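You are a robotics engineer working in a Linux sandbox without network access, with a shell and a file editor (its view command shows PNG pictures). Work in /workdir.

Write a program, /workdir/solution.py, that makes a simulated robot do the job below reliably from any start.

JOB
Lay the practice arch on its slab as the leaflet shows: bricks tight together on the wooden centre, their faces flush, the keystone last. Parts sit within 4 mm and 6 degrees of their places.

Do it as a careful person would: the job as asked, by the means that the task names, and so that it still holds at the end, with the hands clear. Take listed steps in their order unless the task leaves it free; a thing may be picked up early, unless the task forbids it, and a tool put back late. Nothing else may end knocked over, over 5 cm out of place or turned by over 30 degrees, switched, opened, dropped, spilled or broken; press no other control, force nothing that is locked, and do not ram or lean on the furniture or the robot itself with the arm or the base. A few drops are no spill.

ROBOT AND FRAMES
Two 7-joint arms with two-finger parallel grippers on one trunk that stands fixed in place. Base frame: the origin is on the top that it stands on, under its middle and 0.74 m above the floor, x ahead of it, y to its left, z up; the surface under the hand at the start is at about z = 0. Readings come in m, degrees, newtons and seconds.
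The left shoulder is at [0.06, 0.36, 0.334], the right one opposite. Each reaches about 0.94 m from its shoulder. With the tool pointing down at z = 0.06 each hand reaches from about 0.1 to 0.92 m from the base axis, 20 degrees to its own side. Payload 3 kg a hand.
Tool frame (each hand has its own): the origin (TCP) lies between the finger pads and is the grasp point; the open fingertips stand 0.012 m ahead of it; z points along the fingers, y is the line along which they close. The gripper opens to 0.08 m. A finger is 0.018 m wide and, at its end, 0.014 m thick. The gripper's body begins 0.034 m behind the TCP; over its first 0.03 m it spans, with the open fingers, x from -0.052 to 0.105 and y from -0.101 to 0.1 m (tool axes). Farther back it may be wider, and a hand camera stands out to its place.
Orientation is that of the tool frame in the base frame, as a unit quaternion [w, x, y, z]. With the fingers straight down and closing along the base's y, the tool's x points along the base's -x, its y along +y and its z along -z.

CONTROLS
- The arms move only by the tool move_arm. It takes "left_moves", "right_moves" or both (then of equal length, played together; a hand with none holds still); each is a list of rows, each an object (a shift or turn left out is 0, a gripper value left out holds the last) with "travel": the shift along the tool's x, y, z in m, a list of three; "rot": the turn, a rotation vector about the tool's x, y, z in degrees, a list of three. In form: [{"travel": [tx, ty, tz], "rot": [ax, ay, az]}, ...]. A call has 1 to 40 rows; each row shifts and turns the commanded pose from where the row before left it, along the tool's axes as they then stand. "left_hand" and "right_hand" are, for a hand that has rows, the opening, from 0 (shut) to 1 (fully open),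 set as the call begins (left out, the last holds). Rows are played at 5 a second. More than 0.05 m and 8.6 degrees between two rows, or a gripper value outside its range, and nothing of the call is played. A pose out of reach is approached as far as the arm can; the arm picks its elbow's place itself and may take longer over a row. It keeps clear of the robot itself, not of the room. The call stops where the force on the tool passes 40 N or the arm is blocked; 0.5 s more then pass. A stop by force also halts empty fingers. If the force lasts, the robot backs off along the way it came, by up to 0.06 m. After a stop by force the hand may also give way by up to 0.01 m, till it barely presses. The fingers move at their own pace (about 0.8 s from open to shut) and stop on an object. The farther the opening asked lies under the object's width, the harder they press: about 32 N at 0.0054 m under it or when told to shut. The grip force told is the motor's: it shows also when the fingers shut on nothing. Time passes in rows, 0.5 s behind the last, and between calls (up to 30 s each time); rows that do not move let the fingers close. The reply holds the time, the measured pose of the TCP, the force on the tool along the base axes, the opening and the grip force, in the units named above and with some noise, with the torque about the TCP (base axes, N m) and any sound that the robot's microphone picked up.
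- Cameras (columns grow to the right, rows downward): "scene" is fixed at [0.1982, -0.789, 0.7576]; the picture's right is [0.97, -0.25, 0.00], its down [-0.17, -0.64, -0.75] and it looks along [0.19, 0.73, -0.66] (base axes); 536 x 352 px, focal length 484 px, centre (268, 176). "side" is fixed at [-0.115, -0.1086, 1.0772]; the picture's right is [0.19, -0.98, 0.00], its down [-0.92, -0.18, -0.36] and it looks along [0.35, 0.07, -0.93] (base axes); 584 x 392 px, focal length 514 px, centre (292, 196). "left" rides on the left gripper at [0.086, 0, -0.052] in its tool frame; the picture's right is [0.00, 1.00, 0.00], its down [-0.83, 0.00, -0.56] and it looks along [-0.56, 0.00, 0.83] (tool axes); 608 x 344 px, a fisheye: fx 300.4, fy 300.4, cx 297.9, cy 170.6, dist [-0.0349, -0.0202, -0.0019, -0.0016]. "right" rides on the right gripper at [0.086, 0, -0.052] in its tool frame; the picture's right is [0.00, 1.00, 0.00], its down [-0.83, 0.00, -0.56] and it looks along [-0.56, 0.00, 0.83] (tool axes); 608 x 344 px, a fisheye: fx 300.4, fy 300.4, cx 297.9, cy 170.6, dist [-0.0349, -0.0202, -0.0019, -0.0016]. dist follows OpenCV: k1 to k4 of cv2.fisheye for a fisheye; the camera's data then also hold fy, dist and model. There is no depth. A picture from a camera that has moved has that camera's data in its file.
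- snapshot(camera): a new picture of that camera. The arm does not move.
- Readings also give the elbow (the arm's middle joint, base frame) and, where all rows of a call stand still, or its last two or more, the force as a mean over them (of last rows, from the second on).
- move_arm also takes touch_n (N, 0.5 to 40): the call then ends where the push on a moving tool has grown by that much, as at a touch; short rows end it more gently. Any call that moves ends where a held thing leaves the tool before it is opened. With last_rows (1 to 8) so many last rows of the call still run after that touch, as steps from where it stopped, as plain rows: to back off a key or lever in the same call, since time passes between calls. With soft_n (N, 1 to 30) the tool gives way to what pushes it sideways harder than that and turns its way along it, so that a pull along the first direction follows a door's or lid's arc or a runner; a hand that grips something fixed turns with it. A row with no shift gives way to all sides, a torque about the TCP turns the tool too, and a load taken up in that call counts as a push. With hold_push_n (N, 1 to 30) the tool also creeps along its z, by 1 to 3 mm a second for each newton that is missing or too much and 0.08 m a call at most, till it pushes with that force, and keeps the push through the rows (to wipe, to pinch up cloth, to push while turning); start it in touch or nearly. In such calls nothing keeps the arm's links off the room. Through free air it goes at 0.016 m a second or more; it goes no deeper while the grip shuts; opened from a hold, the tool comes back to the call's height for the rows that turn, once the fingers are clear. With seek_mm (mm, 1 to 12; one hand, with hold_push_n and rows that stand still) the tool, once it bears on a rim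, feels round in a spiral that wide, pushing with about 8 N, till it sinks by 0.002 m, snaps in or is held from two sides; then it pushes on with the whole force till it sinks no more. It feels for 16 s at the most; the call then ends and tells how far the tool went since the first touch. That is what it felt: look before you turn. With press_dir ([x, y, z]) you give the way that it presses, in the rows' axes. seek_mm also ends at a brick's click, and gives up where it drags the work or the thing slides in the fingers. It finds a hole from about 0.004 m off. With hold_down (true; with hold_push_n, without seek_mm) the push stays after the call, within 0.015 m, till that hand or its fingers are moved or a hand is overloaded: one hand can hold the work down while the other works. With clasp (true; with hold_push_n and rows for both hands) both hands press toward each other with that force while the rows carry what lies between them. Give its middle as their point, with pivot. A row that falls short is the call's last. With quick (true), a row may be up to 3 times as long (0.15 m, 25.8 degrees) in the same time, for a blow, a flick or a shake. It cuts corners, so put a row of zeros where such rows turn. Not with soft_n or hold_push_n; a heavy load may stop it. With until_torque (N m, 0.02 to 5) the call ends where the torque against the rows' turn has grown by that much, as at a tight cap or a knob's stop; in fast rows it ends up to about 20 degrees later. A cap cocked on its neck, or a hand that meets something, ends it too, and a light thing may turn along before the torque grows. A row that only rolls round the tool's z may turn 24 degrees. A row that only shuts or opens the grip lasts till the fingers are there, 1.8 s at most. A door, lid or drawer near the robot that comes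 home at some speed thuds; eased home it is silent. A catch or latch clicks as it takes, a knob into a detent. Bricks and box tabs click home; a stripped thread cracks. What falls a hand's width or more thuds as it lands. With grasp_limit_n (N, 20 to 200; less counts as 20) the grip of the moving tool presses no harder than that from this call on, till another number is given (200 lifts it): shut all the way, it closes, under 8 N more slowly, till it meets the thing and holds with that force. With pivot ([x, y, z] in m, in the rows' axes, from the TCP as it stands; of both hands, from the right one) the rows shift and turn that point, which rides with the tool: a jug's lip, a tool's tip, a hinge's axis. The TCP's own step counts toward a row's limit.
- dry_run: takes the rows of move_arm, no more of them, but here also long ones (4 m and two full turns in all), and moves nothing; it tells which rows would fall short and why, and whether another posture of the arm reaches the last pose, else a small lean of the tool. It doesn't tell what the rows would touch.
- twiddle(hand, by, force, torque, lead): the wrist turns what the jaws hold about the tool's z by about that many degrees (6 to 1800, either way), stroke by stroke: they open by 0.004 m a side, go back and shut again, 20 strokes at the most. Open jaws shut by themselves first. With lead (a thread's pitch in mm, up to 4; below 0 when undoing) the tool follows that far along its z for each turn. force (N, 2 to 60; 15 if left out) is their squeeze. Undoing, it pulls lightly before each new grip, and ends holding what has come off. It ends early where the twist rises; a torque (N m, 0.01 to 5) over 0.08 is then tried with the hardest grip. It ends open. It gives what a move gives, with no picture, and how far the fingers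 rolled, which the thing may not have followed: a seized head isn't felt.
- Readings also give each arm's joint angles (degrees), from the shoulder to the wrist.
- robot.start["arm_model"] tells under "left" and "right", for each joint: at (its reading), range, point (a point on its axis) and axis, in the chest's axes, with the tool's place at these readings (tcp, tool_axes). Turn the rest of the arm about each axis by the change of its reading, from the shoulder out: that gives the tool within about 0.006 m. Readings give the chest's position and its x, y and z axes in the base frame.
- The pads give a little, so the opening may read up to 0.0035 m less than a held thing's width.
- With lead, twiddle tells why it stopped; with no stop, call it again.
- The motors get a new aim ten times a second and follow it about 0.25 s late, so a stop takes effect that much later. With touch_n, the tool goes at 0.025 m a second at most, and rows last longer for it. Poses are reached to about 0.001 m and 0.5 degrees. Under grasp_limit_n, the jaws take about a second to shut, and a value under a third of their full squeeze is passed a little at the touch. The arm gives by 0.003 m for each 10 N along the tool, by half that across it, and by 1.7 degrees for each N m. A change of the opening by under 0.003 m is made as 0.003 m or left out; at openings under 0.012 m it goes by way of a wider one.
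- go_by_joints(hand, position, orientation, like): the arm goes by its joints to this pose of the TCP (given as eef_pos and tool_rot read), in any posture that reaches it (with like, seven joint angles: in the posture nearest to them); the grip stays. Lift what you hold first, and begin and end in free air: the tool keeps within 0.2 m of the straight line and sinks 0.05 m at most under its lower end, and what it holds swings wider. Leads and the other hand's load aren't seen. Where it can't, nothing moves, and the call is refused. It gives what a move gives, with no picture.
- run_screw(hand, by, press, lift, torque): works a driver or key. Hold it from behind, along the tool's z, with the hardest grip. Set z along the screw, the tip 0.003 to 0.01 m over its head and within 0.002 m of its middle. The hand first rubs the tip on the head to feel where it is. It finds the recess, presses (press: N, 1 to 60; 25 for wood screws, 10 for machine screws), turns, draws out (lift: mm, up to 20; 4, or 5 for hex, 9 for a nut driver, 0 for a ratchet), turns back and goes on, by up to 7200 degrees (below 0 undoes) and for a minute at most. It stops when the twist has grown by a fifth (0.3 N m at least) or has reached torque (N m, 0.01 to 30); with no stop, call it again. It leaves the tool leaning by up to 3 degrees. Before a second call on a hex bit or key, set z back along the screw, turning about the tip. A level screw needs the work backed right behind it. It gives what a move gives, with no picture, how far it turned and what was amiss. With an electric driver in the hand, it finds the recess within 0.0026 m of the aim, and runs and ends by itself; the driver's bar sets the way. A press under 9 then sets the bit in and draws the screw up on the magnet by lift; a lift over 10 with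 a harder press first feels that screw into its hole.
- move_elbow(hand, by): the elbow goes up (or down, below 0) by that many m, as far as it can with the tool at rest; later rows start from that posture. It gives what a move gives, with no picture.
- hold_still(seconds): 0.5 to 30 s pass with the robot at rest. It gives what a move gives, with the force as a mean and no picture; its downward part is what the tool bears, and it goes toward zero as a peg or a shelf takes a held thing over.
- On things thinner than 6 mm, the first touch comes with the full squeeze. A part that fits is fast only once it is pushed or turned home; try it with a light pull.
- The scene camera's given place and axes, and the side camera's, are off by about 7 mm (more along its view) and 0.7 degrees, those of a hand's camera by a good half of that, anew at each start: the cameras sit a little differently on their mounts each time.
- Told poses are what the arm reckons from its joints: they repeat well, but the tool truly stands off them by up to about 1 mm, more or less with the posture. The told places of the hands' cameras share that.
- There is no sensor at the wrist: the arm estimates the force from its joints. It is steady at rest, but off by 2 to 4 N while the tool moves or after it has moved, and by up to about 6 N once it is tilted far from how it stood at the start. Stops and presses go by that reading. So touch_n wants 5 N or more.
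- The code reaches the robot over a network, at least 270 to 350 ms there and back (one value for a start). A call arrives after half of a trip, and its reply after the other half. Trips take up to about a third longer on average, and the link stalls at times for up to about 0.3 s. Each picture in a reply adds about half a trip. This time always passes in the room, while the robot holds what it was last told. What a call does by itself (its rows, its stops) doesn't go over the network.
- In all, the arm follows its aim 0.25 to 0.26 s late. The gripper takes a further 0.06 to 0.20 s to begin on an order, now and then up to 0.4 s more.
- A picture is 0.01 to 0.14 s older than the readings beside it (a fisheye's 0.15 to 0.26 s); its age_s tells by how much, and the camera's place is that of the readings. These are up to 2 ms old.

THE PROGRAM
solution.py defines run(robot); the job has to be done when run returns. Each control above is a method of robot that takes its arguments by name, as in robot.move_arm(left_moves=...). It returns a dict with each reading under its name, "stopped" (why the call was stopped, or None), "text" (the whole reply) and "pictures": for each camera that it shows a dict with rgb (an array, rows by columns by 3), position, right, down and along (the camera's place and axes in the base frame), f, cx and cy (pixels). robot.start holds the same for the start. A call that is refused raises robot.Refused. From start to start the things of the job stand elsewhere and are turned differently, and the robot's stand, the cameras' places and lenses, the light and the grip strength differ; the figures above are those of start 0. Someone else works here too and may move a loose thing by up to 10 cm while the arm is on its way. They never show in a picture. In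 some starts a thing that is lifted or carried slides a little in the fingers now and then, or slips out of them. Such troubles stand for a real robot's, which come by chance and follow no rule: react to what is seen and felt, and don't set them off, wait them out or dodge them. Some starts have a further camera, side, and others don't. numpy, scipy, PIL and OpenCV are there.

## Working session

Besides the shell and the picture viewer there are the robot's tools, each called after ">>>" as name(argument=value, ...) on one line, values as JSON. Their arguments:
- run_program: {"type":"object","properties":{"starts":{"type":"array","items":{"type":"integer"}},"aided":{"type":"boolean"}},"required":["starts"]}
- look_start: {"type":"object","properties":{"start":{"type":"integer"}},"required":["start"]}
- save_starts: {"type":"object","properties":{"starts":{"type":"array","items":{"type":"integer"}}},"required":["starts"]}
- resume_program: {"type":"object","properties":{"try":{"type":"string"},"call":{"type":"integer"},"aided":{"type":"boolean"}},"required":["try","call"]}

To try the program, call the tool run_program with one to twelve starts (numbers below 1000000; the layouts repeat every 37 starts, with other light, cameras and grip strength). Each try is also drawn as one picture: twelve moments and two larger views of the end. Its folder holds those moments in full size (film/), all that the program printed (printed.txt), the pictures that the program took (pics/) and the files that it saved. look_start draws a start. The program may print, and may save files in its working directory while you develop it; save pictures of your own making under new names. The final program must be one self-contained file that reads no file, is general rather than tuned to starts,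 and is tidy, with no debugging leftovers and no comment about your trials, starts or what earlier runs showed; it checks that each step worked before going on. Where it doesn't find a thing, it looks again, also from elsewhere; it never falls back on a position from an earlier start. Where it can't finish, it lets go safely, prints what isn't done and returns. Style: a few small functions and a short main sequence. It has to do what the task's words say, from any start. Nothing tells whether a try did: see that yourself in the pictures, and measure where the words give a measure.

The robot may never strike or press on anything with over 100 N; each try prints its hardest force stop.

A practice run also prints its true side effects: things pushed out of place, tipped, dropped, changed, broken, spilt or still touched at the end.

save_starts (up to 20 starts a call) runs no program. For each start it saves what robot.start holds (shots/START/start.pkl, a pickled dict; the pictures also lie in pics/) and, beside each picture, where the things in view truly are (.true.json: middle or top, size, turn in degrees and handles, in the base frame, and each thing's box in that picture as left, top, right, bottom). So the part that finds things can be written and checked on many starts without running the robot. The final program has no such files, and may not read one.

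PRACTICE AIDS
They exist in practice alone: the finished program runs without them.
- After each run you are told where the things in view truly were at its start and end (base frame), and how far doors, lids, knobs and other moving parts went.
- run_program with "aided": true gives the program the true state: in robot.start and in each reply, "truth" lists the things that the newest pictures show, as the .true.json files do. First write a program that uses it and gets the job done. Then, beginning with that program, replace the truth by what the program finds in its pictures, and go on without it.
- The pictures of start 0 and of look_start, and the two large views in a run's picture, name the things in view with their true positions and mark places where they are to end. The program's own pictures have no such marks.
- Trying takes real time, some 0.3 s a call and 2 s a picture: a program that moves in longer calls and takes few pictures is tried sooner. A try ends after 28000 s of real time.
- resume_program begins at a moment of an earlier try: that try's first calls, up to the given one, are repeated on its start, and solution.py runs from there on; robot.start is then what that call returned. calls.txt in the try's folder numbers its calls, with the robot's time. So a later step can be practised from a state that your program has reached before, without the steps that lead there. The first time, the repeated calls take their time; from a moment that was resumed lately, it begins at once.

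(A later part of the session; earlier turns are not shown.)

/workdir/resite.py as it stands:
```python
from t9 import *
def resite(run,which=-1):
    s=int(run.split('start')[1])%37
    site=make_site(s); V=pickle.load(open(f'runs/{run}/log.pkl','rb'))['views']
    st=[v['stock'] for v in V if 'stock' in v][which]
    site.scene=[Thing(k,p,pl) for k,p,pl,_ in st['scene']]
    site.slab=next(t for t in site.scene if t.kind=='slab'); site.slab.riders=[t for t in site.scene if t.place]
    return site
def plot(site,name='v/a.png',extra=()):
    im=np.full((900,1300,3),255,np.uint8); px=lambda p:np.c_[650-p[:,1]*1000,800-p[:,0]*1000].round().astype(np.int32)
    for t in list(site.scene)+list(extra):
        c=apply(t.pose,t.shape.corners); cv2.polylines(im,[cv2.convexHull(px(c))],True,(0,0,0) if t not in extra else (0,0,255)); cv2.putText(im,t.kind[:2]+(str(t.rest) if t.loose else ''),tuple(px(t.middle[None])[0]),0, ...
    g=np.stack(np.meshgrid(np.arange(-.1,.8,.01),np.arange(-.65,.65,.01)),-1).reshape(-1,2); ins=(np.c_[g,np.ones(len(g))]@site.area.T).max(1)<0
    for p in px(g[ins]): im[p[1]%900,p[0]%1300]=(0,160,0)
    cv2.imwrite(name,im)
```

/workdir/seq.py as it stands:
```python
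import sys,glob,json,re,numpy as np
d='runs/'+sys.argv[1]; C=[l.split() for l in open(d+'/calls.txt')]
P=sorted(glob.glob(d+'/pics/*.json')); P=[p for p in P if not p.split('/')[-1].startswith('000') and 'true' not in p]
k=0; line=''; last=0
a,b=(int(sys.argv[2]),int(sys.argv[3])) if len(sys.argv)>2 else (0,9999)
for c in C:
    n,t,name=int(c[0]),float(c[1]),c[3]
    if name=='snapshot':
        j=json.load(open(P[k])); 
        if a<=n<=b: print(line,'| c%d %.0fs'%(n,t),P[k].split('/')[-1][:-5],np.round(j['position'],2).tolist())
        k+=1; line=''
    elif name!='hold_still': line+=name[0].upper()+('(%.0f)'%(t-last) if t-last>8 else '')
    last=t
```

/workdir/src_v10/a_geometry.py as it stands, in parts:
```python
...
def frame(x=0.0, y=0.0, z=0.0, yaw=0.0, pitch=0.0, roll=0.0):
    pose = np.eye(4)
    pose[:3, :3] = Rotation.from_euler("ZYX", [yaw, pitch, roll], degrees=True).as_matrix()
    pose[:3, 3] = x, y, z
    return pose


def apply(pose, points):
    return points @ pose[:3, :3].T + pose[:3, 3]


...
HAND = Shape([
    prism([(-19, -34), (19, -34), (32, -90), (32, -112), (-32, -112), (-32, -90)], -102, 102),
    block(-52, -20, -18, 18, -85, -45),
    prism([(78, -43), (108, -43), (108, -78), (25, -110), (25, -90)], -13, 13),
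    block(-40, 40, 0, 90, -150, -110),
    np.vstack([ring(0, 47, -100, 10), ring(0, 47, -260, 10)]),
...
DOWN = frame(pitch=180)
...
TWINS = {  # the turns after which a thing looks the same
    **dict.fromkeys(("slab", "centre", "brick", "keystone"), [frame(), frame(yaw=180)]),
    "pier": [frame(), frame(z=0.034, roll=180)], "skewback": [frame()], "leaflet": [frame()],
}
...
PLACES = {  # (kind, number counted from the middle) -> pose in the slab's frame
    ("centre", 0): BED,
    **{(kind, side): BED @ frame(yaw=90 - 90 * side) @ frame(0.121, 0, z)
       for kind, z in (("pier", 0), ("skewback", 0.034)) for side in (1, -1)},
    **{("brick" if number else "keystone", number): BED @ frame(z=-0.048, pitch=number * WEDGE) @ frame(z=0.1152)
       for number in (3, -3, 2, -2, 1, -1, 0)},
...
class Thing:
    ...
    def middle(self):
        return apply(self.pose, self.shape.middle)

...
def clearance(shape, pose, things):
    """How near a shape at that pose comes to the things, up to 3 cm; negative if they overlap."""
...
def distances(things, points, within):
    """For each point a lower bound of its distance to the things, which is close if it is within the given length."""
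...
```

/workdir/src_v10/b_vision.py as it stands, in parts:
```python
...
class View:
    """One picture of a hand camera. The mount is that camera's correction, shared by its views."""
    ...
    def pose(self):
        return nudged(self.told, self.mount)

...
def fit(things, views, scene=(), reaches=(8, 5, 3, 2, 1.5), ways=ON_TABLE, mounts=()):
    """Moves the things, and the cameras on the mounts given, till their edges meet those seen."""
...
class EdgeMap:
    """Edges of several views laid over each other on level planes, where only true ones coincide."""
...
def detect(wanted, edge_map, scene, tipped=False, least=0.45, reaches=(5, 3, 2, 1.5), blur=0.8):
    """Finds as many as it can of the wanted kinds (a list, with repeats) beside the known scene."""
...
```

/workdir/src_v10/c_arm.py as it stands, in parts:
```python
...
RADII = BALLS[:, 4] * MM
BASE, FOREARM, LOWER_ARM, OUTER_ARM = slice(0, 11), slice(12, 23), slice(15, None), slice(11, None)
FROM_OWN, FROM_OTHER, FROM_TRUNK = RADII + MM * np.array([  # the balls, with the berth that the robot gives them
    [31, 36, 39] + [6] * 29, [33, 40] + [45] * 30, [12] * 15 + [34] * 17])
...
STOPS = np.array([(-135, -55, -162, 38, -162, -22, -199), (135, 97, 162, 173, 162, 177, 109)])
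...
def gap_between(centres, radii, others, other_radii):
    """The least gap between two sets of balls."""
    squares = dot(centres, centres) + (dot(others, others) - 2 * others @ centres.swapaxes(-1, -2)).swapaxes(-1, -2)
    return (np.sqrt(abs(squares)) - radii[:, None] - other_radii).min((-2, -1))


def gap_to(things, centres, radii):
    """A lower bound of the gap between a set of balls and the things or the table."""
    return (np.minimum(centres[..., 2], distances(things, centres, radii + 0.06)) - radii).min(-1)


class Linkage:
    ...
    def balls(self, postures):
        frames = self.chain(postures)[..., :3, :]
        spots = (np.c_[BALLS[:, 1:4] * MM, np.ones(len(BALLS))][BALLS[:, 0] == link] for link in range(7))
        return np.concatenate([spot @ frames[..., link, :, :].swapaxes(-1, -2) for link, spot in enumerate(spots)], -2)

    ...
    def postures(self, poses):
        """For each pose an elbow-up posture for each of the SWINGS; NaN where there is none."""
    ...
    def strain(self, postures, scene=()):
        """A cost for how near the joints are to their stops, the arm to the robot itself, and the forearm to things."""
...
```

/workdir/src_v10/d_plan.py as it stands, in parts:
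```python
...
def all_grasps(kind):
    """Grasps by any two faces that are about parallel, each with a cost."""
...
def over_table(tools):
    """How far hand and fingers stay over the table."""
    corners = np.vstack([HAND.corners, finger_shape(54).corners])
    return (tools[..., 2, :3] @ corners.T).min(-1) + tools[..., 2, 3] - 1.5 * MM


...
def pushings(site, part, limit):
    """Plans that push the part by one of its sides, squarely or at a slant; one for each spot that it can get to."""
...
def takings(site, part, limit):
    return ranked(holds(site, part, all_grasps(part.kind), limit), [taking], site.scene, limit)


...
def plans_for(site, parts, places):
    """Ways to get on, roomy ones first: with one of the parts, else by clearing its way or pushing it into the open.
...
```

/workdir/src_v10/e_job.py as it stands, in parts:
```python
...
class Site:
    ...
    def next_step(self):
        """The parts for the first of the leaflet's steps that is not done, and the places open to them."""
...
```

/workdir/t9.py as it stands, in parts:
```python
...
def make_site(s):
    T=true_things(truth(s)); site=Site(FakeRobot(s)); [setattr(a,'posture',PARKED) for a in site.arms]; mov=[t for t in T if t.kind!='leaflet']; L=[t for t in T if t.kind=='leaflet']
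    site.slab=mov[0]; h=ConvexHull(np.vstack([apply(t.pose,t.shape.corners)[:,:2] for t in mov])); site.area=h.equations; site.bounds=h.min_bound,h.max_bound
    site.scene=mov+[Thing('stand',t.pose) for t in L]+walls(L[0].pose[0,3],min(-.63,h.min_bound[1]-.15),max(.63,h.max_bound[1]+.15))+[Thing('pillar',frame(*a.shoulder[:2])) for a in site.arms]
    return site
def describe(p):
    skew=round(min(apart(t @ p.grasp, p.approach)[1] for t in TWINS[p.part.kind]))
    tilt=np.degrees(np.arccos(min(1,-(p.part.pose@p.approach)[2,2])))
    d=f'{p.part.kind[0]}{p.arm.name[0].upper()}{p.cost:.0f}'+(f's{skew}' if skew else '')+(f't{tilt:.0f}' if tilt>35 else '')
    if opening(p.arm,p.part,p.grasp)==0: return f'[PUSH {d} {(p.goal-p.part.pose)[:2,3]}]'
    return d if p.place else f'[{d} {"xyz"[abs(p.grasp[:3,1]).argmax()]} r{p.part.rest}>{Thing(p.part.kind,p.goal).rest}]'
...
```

```bash
cd /workdir; sed -i "s|P=sorted(glob.glob(d+'/pics/\*.json'));|P=sorted(glob.glob(d+'/pics/*.json'),key=lambda p:int(p.split('/')[-1].split('_')[0]));|" seq.py; python seq.py 031_start170 | cut -c1-100
```

```text
MMGGGGG | c9 14s 011_left [0.42, 0.55, 0.45]
GGG | c14 22s 017_left [0.42, 0.55, 0.4]
GG | c18 27s 022_left [0.4, 0.33, 0.45]
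GG | c22 33s 027_left [0.42, 0.12, 0.4]
GG | c26 40s 033_left [0.42, 0.08, 0.45]
GGGGGG | c34 55s 043_right [0.42, -0.55, 0.45]
GGG | c39 63s 049_right [0.42, -0.55, 0.4]
GG | c43 69s 054_right [0.4, -0.33, 0.45]
GG | c47 74s 059_right [0.42, -0.12, 0.4]
GG | c51 81s 065_right [0.42, -0.08, 0.45]
M(32)GGG | c57 120s 073_right [0.39, 0.03, 0.2]
M | c60 125s 076_right [0.4, 0.03, 0.14]
MMM | c65 133s 082_right [0.41, 0.03, 0.15]
GGGG | c71 143s 089_right [0.11, 0.17, 0.22]
GGG | c76 151s 095_right [0.32, 0.09, 0.17]
M | c79 155s 099_right [0.32, 0.09, 0.14]
MMMM | c85 163s 106_right [0.31, 0.09, 0.23]
MGGGGG | c93 179s 115_left [0.35, -0.16, 0.18]
M | c96 184s 119_left [0.35, -0.16, 0.12]
MMM | c101 193s 124_left [0.36, -0.15, 0.13]
GG | c105 198s 129_left [0.5, 0.08, 0.22]
GGGG | c111 209s 136_left [0.2, 0.07, 0.13]
MMM | c116 217s 142_left [0.21, 0.06, 0.18]
MGGGGGGG | c126 237s 153_right [0.15, -0.05, 0.2]
M | c129 242s 157_right [0.13, -0.06, 0.14]
MMM | c134 250s 162_right [0.12, -0.06, 0.16]
GG | c138 257s 167_right [0.11, 0.17, 0.22]
GGG | c143 266s 172_right [0.33, -0.01, 0.21]
M | c146 269s 176_right [0.33, -0.01, 0.2]
MMMMMM | c154 281s 184_right [0.33, 0.02, 0.23]
MGGGGG | c162 296s 193_left [0.26, 0.5, 0.2]
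M | c165 301s 197_left [0.26, 0.47, 0.15]
MMM | c170 309s 202_left [0.26, 0.44, 0.17]
GMMMMMMMMMMMMMM | c187 336s 222_left [0.3, -0.09, 0.17]
MMM | c192 345s 227_left [0.31, -0.15, 0.19]
MGGGGGGGGGG | c205 370s 241_right [0.29, -0.14, 0.2]
M | c208 376s 245_right [0.29, -0.16, 0.14]
MMM | c213 384s 250_right [0.29, -0.17, 0.15]
GG | c217 392s 254_right [0.11, 0.17, 0.22]
GGGGG | c224 407s 262_right [0.31, 0.37, 0.21]
M | c227 411s 265_right [0.31, 0.37, 0.2]
MMMMMM | c235 423s 274_right [0.31, 0.34, 0.23]
MGGGGGGGGG | c247 447s 287_left [0.28, -0.13, 0.18]
M | c250 452s 290_left [0.28, -0.13, 0.12]
MMM | c255 460s 295_left [0.28, -0.13, 0.13]
GG | c259 467s 300_left [0.49, 0.29, 0.22]
GGG | c264 474s 305_left [0.32, 0.13, 0.18]
M | c267 478s 308_left [0.32, 0.13, 0.18]
MMMMM | c274 488s 315_left [0.32, 0.13, 0.24]
GG | c278 494s 320_left [0.39, 0.58, 0.45]
GG | c282 501s 324_left [0.39, 0.58, 0.4]
GGGG | c288 510s 330_left [0.37, 0.36, 0.45]
GG | c292 515s 334_left [0.39, 0.15, 0.4]
GGG | c297 524s 340_left [0.39, 0.11, 0.45]
GGGGGG | c305 537s 348_right [0.39, -0.52, 0.45]
GG | c309 544s 352_right [0.39, -0.52, 0.4]
GG | c313 550s 357_right [0.37, -0.3, 0.45]
GG | c317 555s 361_right [0.39, -0.09, 0.4]
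GGG | c322 563s 366_right [0.39, -0.05, 0.45]
M(32)GGGGG | c330 608s 375_right [0.16, 0.07, 0.17]
M | c333 613s 378_right [0.16, 0.08, 0.11]
MMM | c338 621s 383_right [0.15, 0.09, 0.12]
GGG | c343 632s 389_right [0.22, 0.08, 0.12]
MMM | c348 641s 394_right [0.23, 0.1, 0.17]
MGGGGGGGGGGG | c362 673s 409_left [0.03, 0.18, 0.2]
M | c365 678s 412_left [0.01, 0.21, 0.15]
MMM | c370 685s 417_left [-0.0, 0.24, 0.12]
GMGGGG | c378 700s 426_left [0.31, 0.29, 0.33]
GG | c382 705s 430_left [0.15, 0.16, 0.33]
GG | c386 710s 434_left [0.18, 0.11, 0.33]
GGG | c391 720s 439_left [0.26, -0.14, 0.17]
GGGMMMGGGG | c403 748s 452_left [0.42, 0.51, 0.45]
GG | c407 755s 456_left [0.42, 0.51, 0.4]
GG | c411 761s 460_left [0.4, 0.29, 0.45]
GG | c415 766s 464_left [0.42, 0.08, 0.4]
GG | c419 774s 468_left [0.42, 0.04, 0.45]
GGGGGG | c427 788s 477_right [0.42, -0.59, 0.45]
GG | c431 795s 481_right [0.42, -0.59, 0.4]
GG | c435 801s 485_right [0.4, -0.37, 0.45]
GG | c439 806s 489_right [0.42, -0.16, 0.4]
GGG | c444 814s 494_right [0.42, -0.12, 0.45]
G(31)G | c448 849s 499_right [0.32, -0.09, 0.33]
GG | c452 855s 503_right [0.15, -0.12, 0.33]
GG | c456 861s 507_right [0.37, -0.25, 0.33]
MGGGGG | c464 878s 515_left [0.29, -0.14, 0.21]
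M | c467 883s 518_left [0.29, -0.13, 0.15]
MMM | c472 891s 524_left [0.3, -0.12, 0.16]
GGG | c477 901s 529_left [0.28, -0.27, 0.08]
MMM | c482 909s 534_left [0.28, -0.32, 0.12]
MGGGGGGGGGGGG | c497 946s 550_right [0.33, -0.01, 0.12]
M | c500 952s 553_right [0.32, -0.04, 0.07]
MMM | c505 960s 558_right [0.32, -0.06, 0.08]
GGGGG | c512 978s 565_right [0.26, -0.21, 0.18]
MMGG | c518 987s 571_right [0.32, -0.09, 0.33]
GG | c522 993s 576_right [0.15, -0.12, 0.33]
GG | c526 998s 580_right [0.37, -0.25, 0.33]
GGGGGG | c534 1013s 588_right [0.26, -0.11, 0.18]
MMGG | c540 1023s 594_right [0.37, -0.04, 0.33]
GG | c544 1028s 598_right [0.15, -0.02, 0.33]
GG | c548 1033s 602_right [0.37, -0.15, 0.33]
GGGGGG | c556 1049s 611_right [0.34, -0.19, 0.18]
MGGMMMGG | c566 1071s 621_right [0.37, 0.01, 0.33]
GGG | c571 1079s 626_right [0.2, -0.02, 0.33]
GG | c575 1084s 630_right [0.29, -0.23, 0.33]
G(31)G | c579 1119s 635_right [0.33, -0.06, 0.33]
GG | c583 1124s 639_right [0.24, -0.12, 0.33]
GG | c587 1130s 643_right [0.34, -0.32, 0.33]
MGGGGG | c595 1149s 651_left [0.31, -0.04, 0.21]
M | c598 1155s 654_left [0.32, -0.03, 0.15]
MMM | c603 1163s 659_left [0.32, -0.02, 0.17]
GGG | c608 1172s 664_left [0.43, -0.24, 0.08]
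MMM | c613 1180s 670_left [0.48, -0.26, 0.12]
MGGG | c619 1194s 676_left [0.16, -0.17, 0.12]
M | c622 1200s 679_left [0.2, -0.17, 0.07]
MMM | c627 1208s 684_left [0.22, -0.17, 0.08]
GGGG | c633 1219s 690_left [0.27, 0.45, 0.18]
MMM | c638 1227s 695_left [0.35, 0.49, 0.18]
M(19)GGG | c644 1254s 702_left [0.26, 0.49, 0.22]
M | c647 1259s 705_left [0.23, 0.48, 0.17]
MMM | c652 1267s 710_left [0.21, 0.47, 0.19]
GGGGG | c659 1279s 717_left [0.28, -0.08, 0.18]
MMM | c664 1288s 722_left [0.31, -0.09, 0.22]
MGGGGGGGG | c675 1311s 733_right [0.22, -0.0, 0.11]
M | c678 1316s 737_right [0.24, -0.04, 0.06]
MMM | c683 1324s 742_right [0.25, -0.06, 0.08]
GMMMMMMMMMMMMMMMMG | c703 1355s 763_right [0.24, -0.2, 0.18]
MMM | c708 1363s 768_right [0.32, -0.22, 0.19]
MGGG | c714 1372s 774_right [0.25, -0.2, 0.2]
M | c717 1377s 777_right [0.22, -0.19, 0.15]
MMM | c722 1385s 783_right [0.2, -0.18, 0.17]
GGGGG | c729 1399s 790_right [0.11, 0.17, 0.22]
GGG | c734 1411s 795_right [0.31, 0.36, 0.22]
M | c737 1414s 798_right [0.31, 0.36, 0.21]
MMMMM | c744 1424s 805_right [0.31, 0.3, 0.26]
MGGGGGGGGGG | c757 1453s 818_left [0.28, -0.12, 0.18]
M | c760 1458s 822_left [0.28, -0.13, 0.12]
MMM | c765 1466s 827_left [0.27, -0.13, 0.13]
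GGG | c770 1474s 832_left [0.49, 0.29, 0.22]
GGGG | c776 1484s 838_left [0.32, 0.09, 0.24]
M | c779 1489s 841_left [0.32, 0.12, 0.2]
MMMM | c785 1497s 847_left [0.32, 0.08, 0.27]
MGGGGGG | c794 1514s 856_right [0.42, -0.34, 0.15]
M | c797 1520s 859_right [0.43, -0.31, 0.09]
MMM | c802 1527s 864_right [0.43, -0.3, 0.1]
GGGGGG | c810 1542s 873_right [0.11, 0.17, 0.22]
GGGGGGGGGG | c822 1568s 885_right [0.31, 0.25, 0.22]
M | c825 1574s 888_right [0.31, 0.21, 0.18]
MMMM | c831 1582s 894_right [0.31, 0.23, 0.27]
MGGGGGGGGG | c843 1606s 906_left [0.24, -0.07, 0.18]
M | c846 1611s 909_left [0.23, -0.06, 0.12]
MMM | c851 1619s 914_left [0.22, -0.05, 0.13]
GGG | c856 1626s 920_left [0.5, 0.08, 0.22]
GGG | c861 1636s 925_left [0.31, 0.15, 0.25]
M | c864 1641s 928_left [0.31, 0.17, 0.2]
MMMM | c870 1650s 934_left [0.31, 0.15, 0.29]
MGGGGGGGG | c881 1672s 945_right [0.1, 0.07, 0.18]
M | c884 1678s 948_right [0.11, 0.08, 0.12]
MMM | c889 1686s 953_right [0.11, 0.08, 0.13]
GG | c893 1692s 957_right [0.11, 0.17, 0.22]
GGGG | c899 1701s 963_right [0.32, 0.21, 0.25]
M | c902 1706s 966_right [0.32, 0.18, 0.21]
MMMM | c908 1715s 973_right [0.31, 0.21, 0.29]
MGGGGG | c916 1729s 981_right [0.2, 0.1, 0.16]
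M | c919 1734s 984_right [0.18, 0.1, 0.1]
MMM | c924 1742s 989_right [0.17, 0.09, 0.12]
GGMMMMMMMMMMGG | c940 1766s 1006_right [0.11, 0.17, 0.22]
GGG | c945 1774s 1011_right [0.32, 0.14, 0.24]
M | c948 1779s 1014_right [0.32, 0.13, 0.19]
MMMM | c954 1787s 1020_right [0.32, 0.12, 0.28]
MGGG | c960 1796s 1026_right [0.25, 0.17, 0.19]
M | c963 1802s 1030_right [0.26, 0.18, 0.13]
MMMMMGGGGGG | c977 1826s 1044_left [0.32, 0.3, 0.33]
GG | c981 1831s 1048_left [0.15, 0.17, 0.33]
GG | c985 1836s 1052_left [0.27, 0.13, 0.33]
G(31)GGGGG | c993 1879s 1060_left [0.44, 0.58, 0.45]
GGG | c998 1886s 1065_left [0.45, 0.58, 0.4]
GG | c1002 1892s 1069_left [0.42, 0.36, 0.45]
GG | c1006 1898s 1074_left [0.45, 0.15, 0.4]
GGG | c1011 1906s 1079_left [0.44, 0.11, 0.45]
GGGGGGGGMMMM | c1025 1930s 1093_right [0.45, -0.52, 0.45]
GG | c1029 1937s 1097_right [0.45, -0.52, 0.4]
GG | c1033 1943s 1101_right [0.43, -0.3, 0.45]
GG | c1037 1948s 1105_right [0.45, -0.09, 0.4]
GG | c1041 1956s 1109_right [0.44, -0.05, 0.45]
G(12)GGGGG | c1049 1981s 1117_left [0.38, 0.54, 0.45]
GG | c1053 1988s 1121_left [0.38, 0.55, 0.4]
GGG | c1058 1998s 1127_left [0.36, 0.33, 0.45]
GG | c1062 2003s 1131_left [0.38, 0.11, 0.4]
GGG | c1067 2011s 1136_left [0.38, 0.07, 0.45]
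GGGGGG | c1075 2024s 1144_right [0.38, -0.55, 0.45]
GG | c1079 2031s 1148_right [0.38, -0.55, 0.4]
GGG | c1084 2042s 1153_right [0.36, -0.33, 0.45]
GG | c1088 2047s 1157_right [0.38, -0.12, 0.4]
GGG | c1093 2055s 1162_right [0.38, -0.08, 0.45]
G(16)GGGGG | c1101 2084s 1170_left [0.45, 0.53, 0.45]
GGG | c1106 2094s 1175_left [0.45, 0.53, 0.4]
GG | c1110 2100s 1179_left [0.43, 0.31, 0.45]
GG | c1114 2105s 1184_left [0.45, 0.1, 0.4]
GGGGG | c1121 2116s 1191_left [0.45, 0.06, 0.45]
GGGGGGGGGGGG | c1135 2144s 1205_right [0.45, -0.57, 0.45]
GGG | c1140 2152s 1210_right [0.45, -0.57, 0.4]
GG | c1144 2158s 1214_right [0.43, -0.35, 0.45]
GG | c1148 2163s 1218_right [0.45, -0.14, 0.4]
GGG | c1153 2172s 1223_right [0.45, -0.1, 0.45]
G(12)GGGGG | c1161 2197s 1231_left [0.41, 0.59, 0.45]
GG | c1165 2204s 1235_left [0.41, 0.59, 0.4]
GG | c1169 2210s 1239_left [0.39, 0.37, 0.45]
GG | c1173 2215s 1244_left [0.41, 0.16, 0.4]
GGG | c1178 2224s 1249_left [0.41, 0.12, 0.45]
GGGGGG | c1186 2238s 1257_right [0.41, -0.51, 0.45]
GG | c1190 2245s 1261_right [0.41, -0.51, 0.4]
GG | c1194 2251s 1265_right [0.39, -0.29, 0.45]
GG | c1198 2256s 1269_right [0.41, -0.08, 0.4]
GG | c1202 2264s 1273_right [0.41, -0.04, 0.45]
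G(13)GGGGG | c1210 2289s 1281_left [0.4, 0.52, 0.45]
GG | c1214 2296s 1285_left [0.4, 0.52, 0.4]
GG | c1218 2302s 1289_left [0.38, 0.3, 0.45]
GG | c1222 2308s 1293_left [0.4, 0.09, 0.4]
GGG | c1227 2316s 1298_left [0.4, 0.05, 0.45]
GGGGGG | c1235 2330s 1306_right [0.4, -0.58, 0.45]
GGG | c1240 2338s 1312_right [0.4, -0.58, 0.4]
GG | c1244 2344s 1316_right [0.38, -0.36, 0.45]
GG | c1248 2349s 1320_right [0.4, -0.15, 0.4]
GGG | c1253 2358s 1325_right [0.4, -0.11, 0.45]
```

```bash
cd /workdir; export OMP_NUM_THREADS=1; python - <<'E'
import cv2,numpy as np
d='runs/031_start170/pics/'
ims=[cv2.imread(d+n+'.png') for n in ['1026_right','1030_right','1044_left','1048_left','1052_left','1069_left']]
cv2.imwrite('v/a.png',np.vstack([np.hstack(ims[i:i+2]) for i in (0,2,4)]))
E
cat runs/031_start170/pics/1044_left.json; sed -n 955,980p runs/031_start170/calls.txt; cat src/b_vision.py
```

```text
{"position": [0.3171, 0.3013, 0.3299], "right": [0.4027, 0.8588, -0.3169], "down": [0.8426, -0.483, -0.2384], "along": [-0.3577, -0.1711, -0.9181], "f": 300.4, "cx": 297.9, "cy": 170.6, "fy": 300.4, "dist": [-0.0349, -0.0202, -0.0019, -0.0016], "model": "fisheye", "age_s": 0.177}955 1789.3 s move_arm
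956 1790.5 s go_by_joints
957 1793.1 s go_by_joints
958 1794.5 s go_by_joints
959 1795.8 s hold_still
960 1796.2 s snapshot
961 1799.8 s move_arm
962 1801.2 s hold_still
963 1801.6 s snapshot
964 1804.3 s move_arm
965 1806.2 s move_arm
966 1807.7 s move_arm
967 1809.1 s hold_still
968 1810.9 s move_arm
969 1812.3 s move_arm
970 1813.8 s go_by_joints
971 1815.8 s go_by_joints
972 1818.4 s go_by_joints
973 1820.6 s go_by_joints
974 1821.8 s go_by_joints
975 1823.9 s go_by_joints
976 1825.3 s hold_still
977 1825.6 s snapshot
978 1827.0 s go_by_joints
979 1828.9 s go_by_joints
980 1830.3 s hold_still


# ---------------------------------------------------------------- seeing

class View:
    """One picture of a hand camera. The mount is that camera's correction, shared by its views."""

    def __init__(self, picture, mount, width):
        self.lens, self.mount, self.carried = picture, mount, {}
        self.told = frame(*picture["position"])
        self.told[:3, :3] = Rotation.from_matrix(np.c_[picture["right"], picture["down"], picture["along"]]).as_matrix()
        self.image = cv2.GaussianBlur(picture["rgb"].astype(np.float32), (0, 0), 0.6)
        self.tool, self.fingers = self.told @ inv(CAMERA), finger_shape(round(width / MM))

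    @property
    def pose(self):
        return nudged(self.told, self.mount)

    def project(self, points):
        """Pixels of the points, and which of them lie in the picture."""
        local = apply(inv(self.pose), points)
        angle = np.arctan2(norm(local[..., :2], axis=-1), local[..., 2])
        bent = angle * np.polyval([*self.lens["dist"][::-1], 1], np.minimum(angle, 1.2) ** 2)
        pixels = unit(local[..., :2]) * (self.lens["f"] * bent)[..., None] + (self.lens["cx"], self.lens["cy"])
        inside = (angle < 0.98) & ((pixels > 4) & (pixels < np.array(self.image.shape[1::-1]) - 5)).all(-1)
        return pixels, inside

    def sample(self, pixels):
        return cv2.remap(self.image, pixels.astype(np.float32), None, cv2.INTER_CUBIC, borderMode=cv2.BORDER_REPLICATE)

    def beside(self, thing, scene):
        """The other things, with the hand's load as it was when the picture was taken."""
        return [self.carried.get(other, other) for other in scene if other is not thing]

    def open_to(self, points, things):
        """Which of the points neither the fingers nor the things hide."""
        eye, hidden = self.pose[:3, 3], np.zeros(len(points), bool)
        rays = unit(points - eye)
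        for shape, pose in [(self.fingers, self.tool)] + [(t.shape, t.pose) for t in things]:
            near = norm(np.cross(apply(pose, shape.middle) - eye, rays), axis=1) < shape.radius
            if near.any():
                back = inv(pose)
                hidden[near] |= shape.hides(apply(back, points[near]), apply(back, eye))
        return ~hidden


Edges = namedtuple("Edges", "points slope offset weight worth crosswise")


def find_edges(view, thing, scene, reach):
    """Looks within reach pixels of the thing's visible edges for edges in the picture."""
    shape, eye = thing.shape, view.pose[:3, 3]
    sight = unit(apply(inv(thing.pose), eye) - shape.points)
    low, high = np.sort([(shape.first * sight).sum(1), (shape.second * sight).sum(1)], axis=0)
    points = apply(thing.pose, shape.points)
    pixels, shown = view.project(points)
    smooth = shape.rounded & ~(shape.groove & (norm(points - eye, axis=1) < 0.2))
    shown &= np.where(smooth, low * high < 0, (high > 0.1) & ((low < 0) | (low > 0.1)))
    shown &= (points[:, 2] > 2 * MM) | (thing.kind != "slab")
    shown[shown] = view.open_to(points[shown], [thing, *view.beside(thing, scene)])
    if not shown.any():
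        return Edges(np.zeros((0, 3)), np.zeros((0, 3)), *np.zeros((4, 0)))
    points, pixels = points[shown], pixels[shown]
    rates = (view.project(points[:, None] + np.eye(3) * 1e-5)[0] - pixels[:, None]) / 1e-5
    along = unit(np.einsum("nk,nki->ni", shape.along[shown] @ thing.pose[:3, :3].T, rates))
    across = along[:, ::-1] * (1, -1)
    steps = np.arange(-reach - 1, reach + 1.01, 0.25)
    line = pixels[:, None] + across[:, None] * steps[:, None]
    before, middle, after = (view.sample(line + k * along[:, None]) for k in (-1.2, 0, 1.2))
    profile = (before + middle + after) / 3
    contrast = norm(profile[:, 4:] - profile[:, :-4], axis=2)
    lengthwise = norm(after - before, axis=2)[:, 3:-3] / 2.4
    left, here, right, steps = contrast[:, :-2], contrast[:, 1:-1], contrast[:, 2:], steps[3:-3]
    strength = (here - 2 * lengthwise) / (0.05 * profile[:, 3:-3].mean(2) + 4)
    strength = np.clip(strength, 0, 2) * ((here > left) & (here >= right))
    best = np.arange(len(points)), (strength * np.exp(-1.5 * (steps / reach) ** 2)).argmax(1)
    peak = 0.125 * (left - right)[best] / np.minimum((left - 2 * here + right)[best], -1e-6)
    worth = np.where(shape.rim[shown], 4, np.where(points[:, 2] < 2 * MM, 0.5, 1))
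    return Edges(points, np.einsum("ni,nki->nk", across, rates), steps[best[1]] + np.clip(peak, -0.2, 0.2),
                 worth * np.minimum(strength[best], 1), worth, abs(shape.along[shown, 1]) > 0.7)


def pull(edges, pose):
    """How the edges move across themselves in the picture as the pose is nudged."""
    slope = edges.slope @ pose[:3, :3]
    return np.c_[slope, np.cross(apply(inv(pose), edges.points), slope)]


def leeway(axes, shifts, turns):
    """A way to let things move in a fit: by so many mm along and degrees about the given axes."""
    def steps(thing):
        own = thing.pose[:3, :3].T @ axes[:3, :3]
        ways = block_diag(own * shifts * MM, own * np.radians(turns))
        ways[:3, 3:] = np.cross(thing.shape.middle, ways[3:, 3:], axisb=0, axisc=0)
        return ways
    return steps


ON_TABLE, ANYHOW = leeway(np.eye(4), (20, 20, 0), (0, 0, 15)), leeway(np.eye(4), (8, 8, 8), (10, 10, 10))


def fit(things, views, scene=(), reaches=(8, 5, 3, 2, 1.5), ways=ON_TABLE, mounts=()):
    """Moves the things, and the cameras on the mounts given, till their edges meet those seen."""
    count, scene = len(things) + len(mounts), {*scene, *things}
    moves = [ways(thing) for thing in things] + [np.diag([0.005] * 3 + [0.007] * 3)] * len(mounts)
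    total = np.zeros(6 * count)
    for reach in reaches:
        rows, found = [], []
        for view, (i, thing) in itertools.product(views, enumerate(things)):
            for part in [thing, *thing.riders]:
                edges = find_edges(view, part, scene, reach)
                row = np.zeros((len(edges.points), count, 6))
                row[:, i] = pull(edges, thing.pose) @ moves[i]
                for j, mount in enumerate(mounts, len(things)):
                    if mount is view.mount:
                        row[:, j] = -pull(edges, view.pose) @ moves[j]
                rows.append(row.reshape(-1, 6 * count))
                found.append((edges.offset, edges.weight * (1 if part is thing else 0.3)))
        rows, (offsets, weights), step = np.vstack(rows), np.hstack(found), np.zeros(6 * count)
        for softness in (2, 1, 0.5, 0.25, 0.2, 0.2):
            weighted = rows.T * weights / (1 + ((offsets - rows @ step) / (softness * reach)) ** 2)
            step = np.linalg.solve(weighted @ rows + np.eye(6 * count) * reach, weighted @ offsets - total)
        total += step
        steps = [move @ part for move, part in zip(moves, step.reshape(-1, 6))]
        for thing, change in zip(things, steps):
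            thing.move_to(nudged(thing.pose, change))
        for mount, change in zip(mounts, steps[len(things):]):
            mount += change


def agreement(thing, views, scene=(), blur=1.0):
    """The share of the thing's visible edges that the pictures bear out, and how much edge is visible.

    Edges that run one way can't make up for a lack of those that run the other way.
    """
    found, total = np.zeros(2), np.zeros(2)
    for view in views:
        edges = find_edges(view, thing, scene, 2 * blur)
        groups = np.array([edges.crosswise, 1 - edges.crosswise])
        found += groups @ (edges.weight * np.exp(-0.5 * (edges.offset / blur) ** 2))
        total += groups @ edges.worth
    return min(found.sum() / (total.sum() + 10), 1.6 * min((found + 3) / (total + 6))), total.sum()


def measure(thing, views, scene, ways, starts=(), least=0.4):
    """Fits the thing anew, also from shifted starts; tells whether it is about where it was thought to be."""
    before, results = thing.pose, []
    for start in [np.eye(4), *starts]:
        thing.move_to(start @ before)
        fit([thing], views, scene, (12, 8, 5, 3, 2, 1.5), ways)
        rating = agreement(thing, views, scene)[0] - 0.05 * bool(results)
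        results.append((rating, thing.pose))
        if rating > 0.62:
            break
    rating, pose = max(results, key=lambda result: result[0])
    thing.move_to(pose if rating > least else before)
    return rating > least


class EdgeMap:
    """Edges of several views laid over each other on level planes, where only true ones coincide."""

    def __init__(self, views, low, high, cell=3 * MM):
        self.views, self.bounds, self.cell, self.planes = views, (low, high), cell, {}
        self.grid = np.stack(np.meshgrid(*(np.arange(a, b, cell) for a, b in zip(low, high)), indexing="ij"), -1)

    def plane(self, level):
        """Edge directions at that height, with doubled angles so that opposite gradients add up."""
        if level not in self.planes:
            points = np.dstack([self.grid, np.full(self.grid.shape[:2], level * self.cell)])
            edges, cover = 0, 0.7
            for view in self.views:
                pixels, inside = view.project(points)
                inside[inside] = view.open_to(points[inside], view.carried.values())
                inside = cv2.erode(inside.astype(np.float32), np.ones((3, 3)))
                inside *= np.clip(0.45 / norm(points - view.pose[:3, 3], axis=2), 0, 1) ** 4
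                image = np.log(np.maximum(view.sample(pixels), 0) + 12)
                image = 3 * image - 2 * image.mean(2, keepdims=True)
                rise = ((cv2.Sobel(image, -1, 0, 1) + 1j * cv2.Sobel(image, -1, 1, 0)) ** 2).sum(2)
                edges, cover = edges + inside * rise / (abs(rise) + 0.8), cover + inside
            self.planes[level] = (edges / cover).astype(np.complex64)
        return self.planes[level]

    def search(self, kind, rest):
        """Poses for a thing of that kind that rests in that way, the likeliest first."""
        shape, size = SHAPES[kind], self.grid.shape[:2]
        points, along = apply(rest, shape.points), shape.along @ rest[:3, :3].T
        upper = np.flatnonzero(upper_edges(shape, rest) & ((abs(along[:, 2]) < 0.3) | (kind == "leaflet")))
        upper = upper[::max(1, len(upper) // 50)]
        levels = np.round(points[upper, 2] / self.cell).astype(int)
        pad = int(2 * shape.radius / self.cell)
        planes = {level: np.pad(self.plane(level), pad) for level in set(levels)}
        sweep = 180 if len(TWINS[kind]) > 1 and (rest @ TWINS[kind][1])[2, :3] @ rest[2, :3] > 0.99 else 360
        span = 30 if kind == "leaflet" else sweep / 2  # a leaflet faces the robot
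        peaks = []
        for yaw in np.arange(-span, span, min(10, np.degrees(1.5 * self.cell / shape.radius))):
            turn = frame(yaw=yaw)
            shifts = np.round(apply(turn, points[upper])[:, :2] / self.cell).astype(int) + pad
            terms = zip(levels, shifts, phases_of(along[upper], turn))
            score = sum(planes[k][i:i + size[0], j:j + size[1]] * phase for k, (i, j), phase in terms).real / len(upper)
            tops = (score == maximum_filter(score, 7)) & (score > 0.12)
            peaks += [(s, *place, yaw) for s, place in zip(score[tops], self.grid[tops])]
        tried = np.zeros((0, 3))
        for _, x, y, yaw in sorted(peaks, reverse=True)[:1500]:
            turned = abs((tried[:, 2] - yaw + sweep / 2) % sweep - sweep / 2)
            if not ((norm(tried[:, :2] - (x, y), axis=1) < 4 * self.cell) & (turned < 25)).any():
                tried = np.vstack([tried, (x, y, yaw)])
                yield Thing(kind, frame(x, y, 0, yaw) @ rest)

    def cells_for(self, kind, scene, level):
        """The cells at that height that are next to things and show the kind's hue."""
        spots = np.dstack([self.grid, np.full(self.grid.shape[:2], level * self.cell)])
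        gaps = distances(scene, spots, SHAPES[kind].radius)
        keep = (gaps > 0.009) & (gaps < SHAPES[kind].radius)
        hues = np.array([hues_at(spots[keep], view, view.beside(None, scene)) for view in self.views])
        errors = norm(hues - HUES[kind], axis=2)
        keep[keep] = (errors < 0.25).sum(0) > 1 + 4 * (errors >= 0.25).sum(0)
        return np.c_[np.argwhere(keep), np.full(keep.sum(), level)]

    def search_leaning(self, kind, scene):
        """Poses for a thing of that kind that lies on or against other things in any way, the likeliest first."""
        shape, cell, pad, top = SHAPES[kind], self.cell, int(SHAPES[kind].radius / self.cell) + 1, int(0.16 / self.cell)
        cells = np.vstack([self.cells_for(kind, scene, level) for level in range(int(0.012 / cell) + 1, top)])
        spots, peaks, tried = np.c_[self.grid[cells[:, 0], cells[:, 1]], cells[:, 2] * cell], [], []
        volume = np.pad(np.dstack([self.plane(level) for level in range(top + pad)]), pad)
        strides = np.array(volume.strides) // volume.itemsize
        starts = (cells + pad) @ strides
        for pose in TUMBLES @ frame(*-shape.middle):
            upper = np.flatnonzero(upper_edges(shape, pose) & (abs(shape.along @ pose[2, :3]) < 0.8))
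            upper = upper[::max(1, len(upper) // 36)]
            shifts = np.round(apply(pose, shape.points[upper]) / cell).astype(int) @ strides
            phases = phases_of(shape.along[upper], pose)
            score = (volume.take(starts[:, None] + shifts) @ phases).real / (len(upper) + 1)
            score *= spots[:, 2] + apply(pose, shape.corners)[:, 2].min() > -cell
            peaks += [(score[best], frame(*spots[best]) @ pose) for best in np.argsort(-score)[:3]]
        for _, pose in sorted(peaks, key=lambda peak: -peak[0]):
            thing = Thing(kind, pose)
            near = (other.pose for other in tried if norm(other.middle - thing.middle) < 2.1 * cell)
            fresh = all(thing.off(twin)[1] > 20 for other in near for twin in other @ TWINS[kind])
            if fresh and abs(clearance(shape, pose, scene)) < 2 * cell:
                tried.append(Thing(kind, pose))
                yield thing


TUMBLES = np.array([  # orientations, evenly spread
    frame(yaw=yaw, roll=np.degrees(np.arccos(0.99 - turn / 50))) @ frame(yaw=137.5 * turn)
    for turn in range(100) for yaw in range(0, 360, 15)])


def phases_of(directions, pose):
    """The factors that make an edge map real and positive where its edges run in these directions."""
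    return -(unit(directions @ pose[:2, :3].T) @ (1, -1j)).astype(np.complex64) ** 2


def upper_edges(shape, pose):
    return (np.maximum(shape.first @ pose[2, :3], shape.second @ pose[2, :3]) > 0.45) & ~shape.rounded


def hues_at(points, view, things):
    """The hues that the view shows at the points; NaN where they are hidden."""
    pixels, shown = view.project(points)
    shown[shown] = view.open_to(points[shown], things)
    columns, rows = np.where(shown[:, None], pixels, 0).round().astype(int).T
    return np.where(shown[:, None], -np.diff(np.log(view.image[rows, columns] + 5)), np.nan)


def hue_error(thing, views, scene=()):
    """How far the thing's upper side is from showing the hue of its kind."""
    points = thing.shape.points[upper_edges(thing.shape, thing.pose)][::3]
    points = apply(thing.pose, 0.8 * points + 0.2 * thing.shape.middle)
    hues = np.vstack([hues_at(points, view, view.beside(thing, scene)) for view in views])
    return norm(np.nanmedian(hues, axis=0) - HUES[thing.kind]) if np.isfinite(hues[:, 0]).sum() > 5 else 1


def hue_votes(thing, points, views, scene):
    """For each point, how many views show the thing's hue there and how many another.

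    A view has no say where something of a like hue lies behind the point.
    """
    errors = []
    for view in views:
        others = view.beside(thing, scene)
        alike_in_hue = [t for t in others if t.kind in HUES and norm(np.subtract(HUES[t.kind], HUES[thing.kind])) < 0.3]
        telling = view.open_to(points + 0.15 * unit(points - view.pose[:3, 3]), alike_in_hue)
        errors.append(np.where(telling, norm(hues_at(points, view, others) - HUES[thing.kind], axis=1), np.nan))
    return (np.array(errors) < 0.25).sum(0), (np.array(errors) >= 0.25).sum(0)


def hue_share(thing, views, scene):
    """About what share of the thing shows the hue of its kind; a third if the views can't tell."""
    points = apply(thing.pose, 0.7 * thing.shape.points[::2] + 0.3 * thing.shape.middle)
    pro, contra = (votes.sum() for votes in hue_votes(thing, points, views, scene))
    return (pro + 5) / (pro + contra + 15)


def candidates(kind, count, edge_map, scene, tipped, reaches):
    """Fitted guesses at where that many things of the kind are, each with a handicap."""
    views, rests = edge_map.views, RESTS[kind] if tipped else RESTS[kind][:1]
    searches = [(edge_map.search(kind, rest), 8, reaches, ON_TABLE, 0) for rest in rests]
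    if tipped:
        coarse = EdgeMap(views, *edge_map.bounds, cell=SHAPES[kind].radius / 9)
        searches.append((coarse.search_leaning(kind, scene), 150, (8, *reaches), ANYHOW, 0.05))
    for things, most, steps, ways, handicap in searches:
        free = (t for t in things if clearance(t.shape, t.pose, scene) > -6 * MM)
        for thing in itertools.islice((t for t in free if hue_error(t, views, scene) < 0.25), most + 3 * count):
            fit([thing], views, scene, steps, ways)
            yield thing, handicap + 0.5 * hue_error(thing, views, scene)


def detect(wanted, edge_map, scene, tipped=False, least=0.45, reaches=(5, 3, 2, 1.5), blur=0.8):
    """Finds as many as it can of the wanted kinds (a list, with repeats) beside the known scene."""
    found, wanted = [], Counter(wanted)
    rated = [(agreement(thing, edge_map.views, scene, blur)[0] - handicap, thing) for kind, count in wanted.items()
             for thing, handicap in candidates(kind, count, edge_map, scene, tipped, reaches)]
    for rating, thing in sorted(rated, key=lambda entry: -entry[0]):
        free = clearance(thing.shape, thing.pose, [t for t in scene + found if t.kind != "stand"]) > -3 * MM
        if rating > least and wanted[thing.kind] and free and all(norm(t.middle - thing.middle) > 0.02 for t in found):
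            wanted[thing.kind] -= 1
            found.append(thing)
    return found
```

View /workdir/v/a.png

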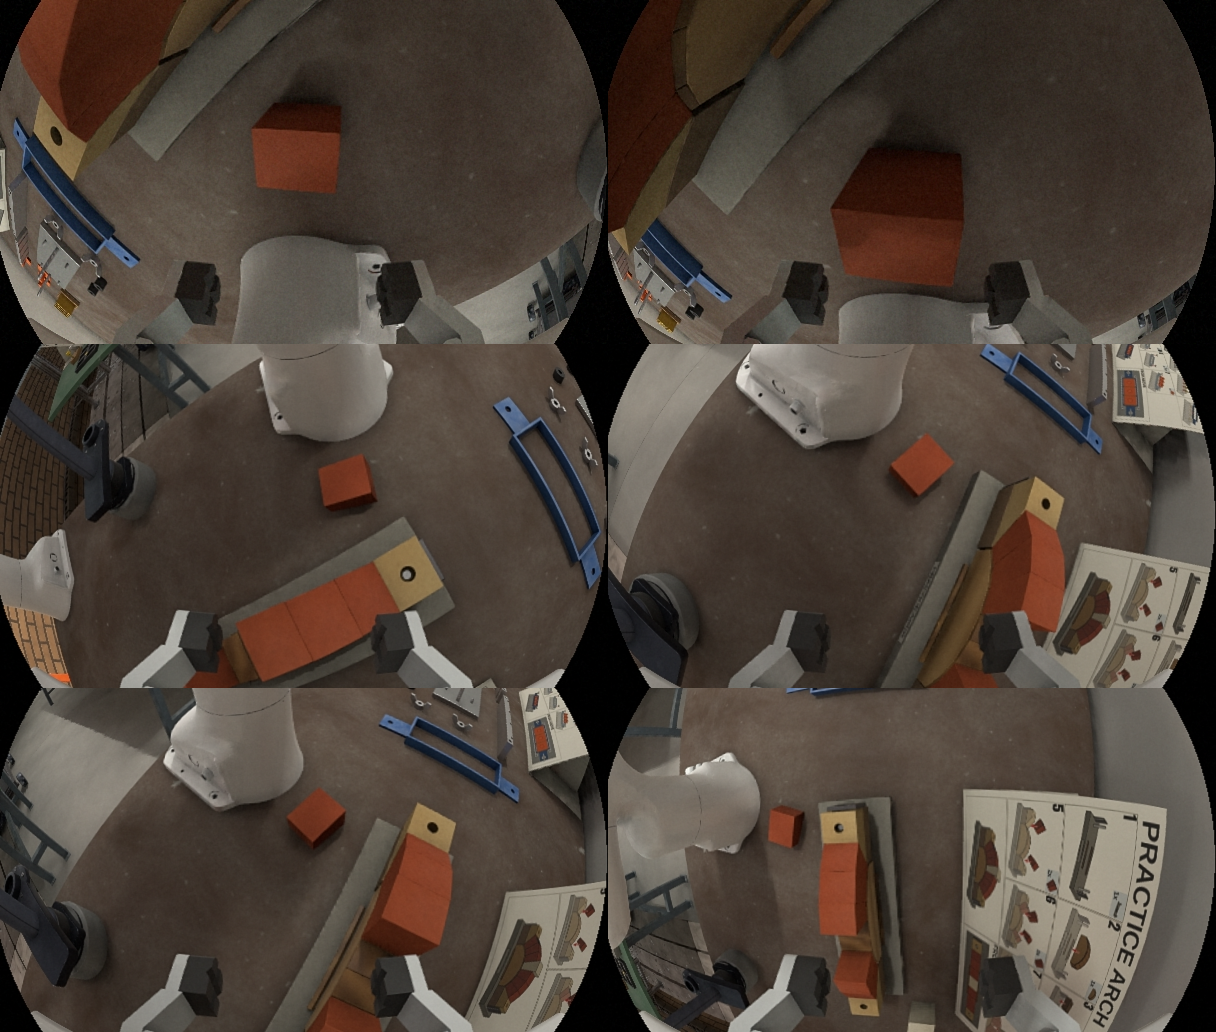

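```bash
cd /workdir; export OMP_NUM_THREADS=1; cat > t52.py <<'E'
from resite import *
def views_of(run,names):
    out=[]
    for n in names:
        j=json.load(open(f'runs/{run}/pics/{n}.json')); j['rgb']=cv2.imread(f'runs/{run}/pics/{n}.png')[...,::-1]
        out.append(View(j,np.zeros(6),.056))
    return out
def site170():
    site=make_site(22); site.scene=[t for t in site.scene if not t.loose or t.kind=='keystone']
    for pl in PLACES:
        if pl not in (('brick',1),('keystone',0)):
            t=Thing(pl[0],site.slab.pose@PLACES[pl],pl); site.scene.append(t); site.slab.riders.append(t)
    return site
if __name__=='__main__':
    site=site170(); V=views_of('031_start170',['1044_left','1048_left','1052_left'])
    fit([site.slab],V,site.scene,mounts=[]) 
    t0=time.time(); F=detect(['brick'],EdgeMap(V,(0,.05),(.45,.55)),site.scene,tipped=True,least=.42); print(time.time()-t0,[(t.middle.round(3).tolist(),t.rest,t.pose[:3,:3].round(2).tolist()) for t in F])
    site=site170(); site.scene+=F; pickle.dump(F[0].pose,open('b170.pkl','wb'))
    t0=time.time(); p=next(plans_for(site,*site.next_step()),None); print(time.time()-t0,p and describe(p))
    print(site.bounds)
    for lim in (45,100,300):
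        t=next(takings(site,F[0],lim),None); print(lim,'take',t and (t.cost,t.arm.name,(F[0].pose@t.approach).round(2)))
        print('push',[(describe(p)) for p in pushings(site,F[0],lim)])
E
python t52.py
```

```text
36.99349355697632 [([0.19, 0.306, 0.016], 1, [[0.03, -0.95, 0.3], [0.11, 0.3, 0.95], [-0.99, -0.0, 0.11]])]
6.241360664367676 None
(array([-0.04, -0.25]), array([0.45, 0.49]))
45 take None
push []
100 take None
push []
300 take None
push []
```

```bash
cd /workdir; export OMP_NUM_THREADS=1; cat > t53.py <<'E'
from t52 import *
site=site170(); part=Thing('brick',pickle.load(open('b170.pkl','rb'))); site.scene.append(part)
others=[t for t in site.scene if t is not part]
plot(site)
def comp(arm,tool):
    q=arm.postures(tool[None])[0]; q=q[np.isfinite(q).all(1)]
    if not len(q): return None
    b=arm.balls(q)
    own=gap_between(b[:,LOWER_ARM],RADII[LOWER_ARM],b[:,BASE],FROM_OWN[BASE]); oth=gap_between(b[:,OUTER_ARM],RADII[OUTER_ARM],arm.neighbour,FROM_OTHER)
    stop=np.minimum(q-STOPS[0],STOPS[1]-q).min(1); room=gap_to(others,b[:,FOREARM],RADII[FOREARM])
    s=arm.strain(q,others); i=np.argmin(np.where(np.isfinite(s),s,1e6-stop))
    return round(float(s[i])),'own %.0f oth %.0f stop %.0f room %.0f'%(own[i]*1e3,oth[i]*1e3,stop[i],room[i]*1e3),q[i].round()
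R=[]
for tw in TWINS['brick']:
  for c,g in all_grasps('brick'):
    tool=part.pose@tw@g
    if tool[2,2]<-.3 and over_table(tool)>0:
        h=clearance(HAND,tool,others)
        if h>0:
            for arm in site.arms:
                r=comp(arm,tool)
                if r: R.append((r[0],arm.name,'hand %.0f'%(h*1e3),r[1],r[2],tool[:3,3].round(3).tolist(),'z',tool[:3,2].round(2),'x',tool[:3,0].round(2)))
print(len(R))
for r in sorted(R,key=lambda r:r[0])[:8]: print(*r)
print('free tool poses at push start points')
for name,pt in (('from -y',(0.18,0.306-0.06)),('from -y, contact',(0.183,0.306-0.04)),('end +y',(0.2,0.31)),('from +y',(0.208,0.306+0.06)),('+y contact',(0.203,0.306+0.04))):
    R=[]
    for az in range(0,360,20):
      for tilt in (0,15,30,45,60):
        for yaw in range(0,360,20):
            tool=frame(*pt,0.024,yaw=az)@frame(pitch=tilt)@frame(yaw=yaw)@DOWN
            if over_table(tool)>0 and distances(others,apply(tool,HAND.probes[::5]),.01).min()>0.002:
                for arm in site.arms:
                    s=arm.strain(arm.postures(tool[None]),others).min()
                    if s<1000: R.append((round(s),arm.name,az,tilt,yaw,tool))
    print(name,len(R),sum(r[0]<40 for r in R))
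    for r in sorted(R,key=lambda r:r[0])[:4]: print('   ',r[:5],r[5][:3,2].round(2),r[5][:3,0].round(2),comp(site.arms[r[1]=='right'],r[5])[1])
E
time python t53.py
```

```text
Traceback (most recent call last):
  File "/workdir/t53.py", line 21, in <module>
    r=comp(arm,tool)
  File "/workdir/t53.py", line 12, in comp
    return round(float(s[i])),'own %.0f oth %.0f stop %.0f room %.0f'%(own[i]*1e3,oth[i]*1e3,stop[i],room[i]*1e3),q[i].round()
           ~~~~~^^^^^^^^^^^^^
OverflowError: cannot convert float infinity to integer

real	0m1.868s
user	0m1.763s
sys	0m0.084s
```

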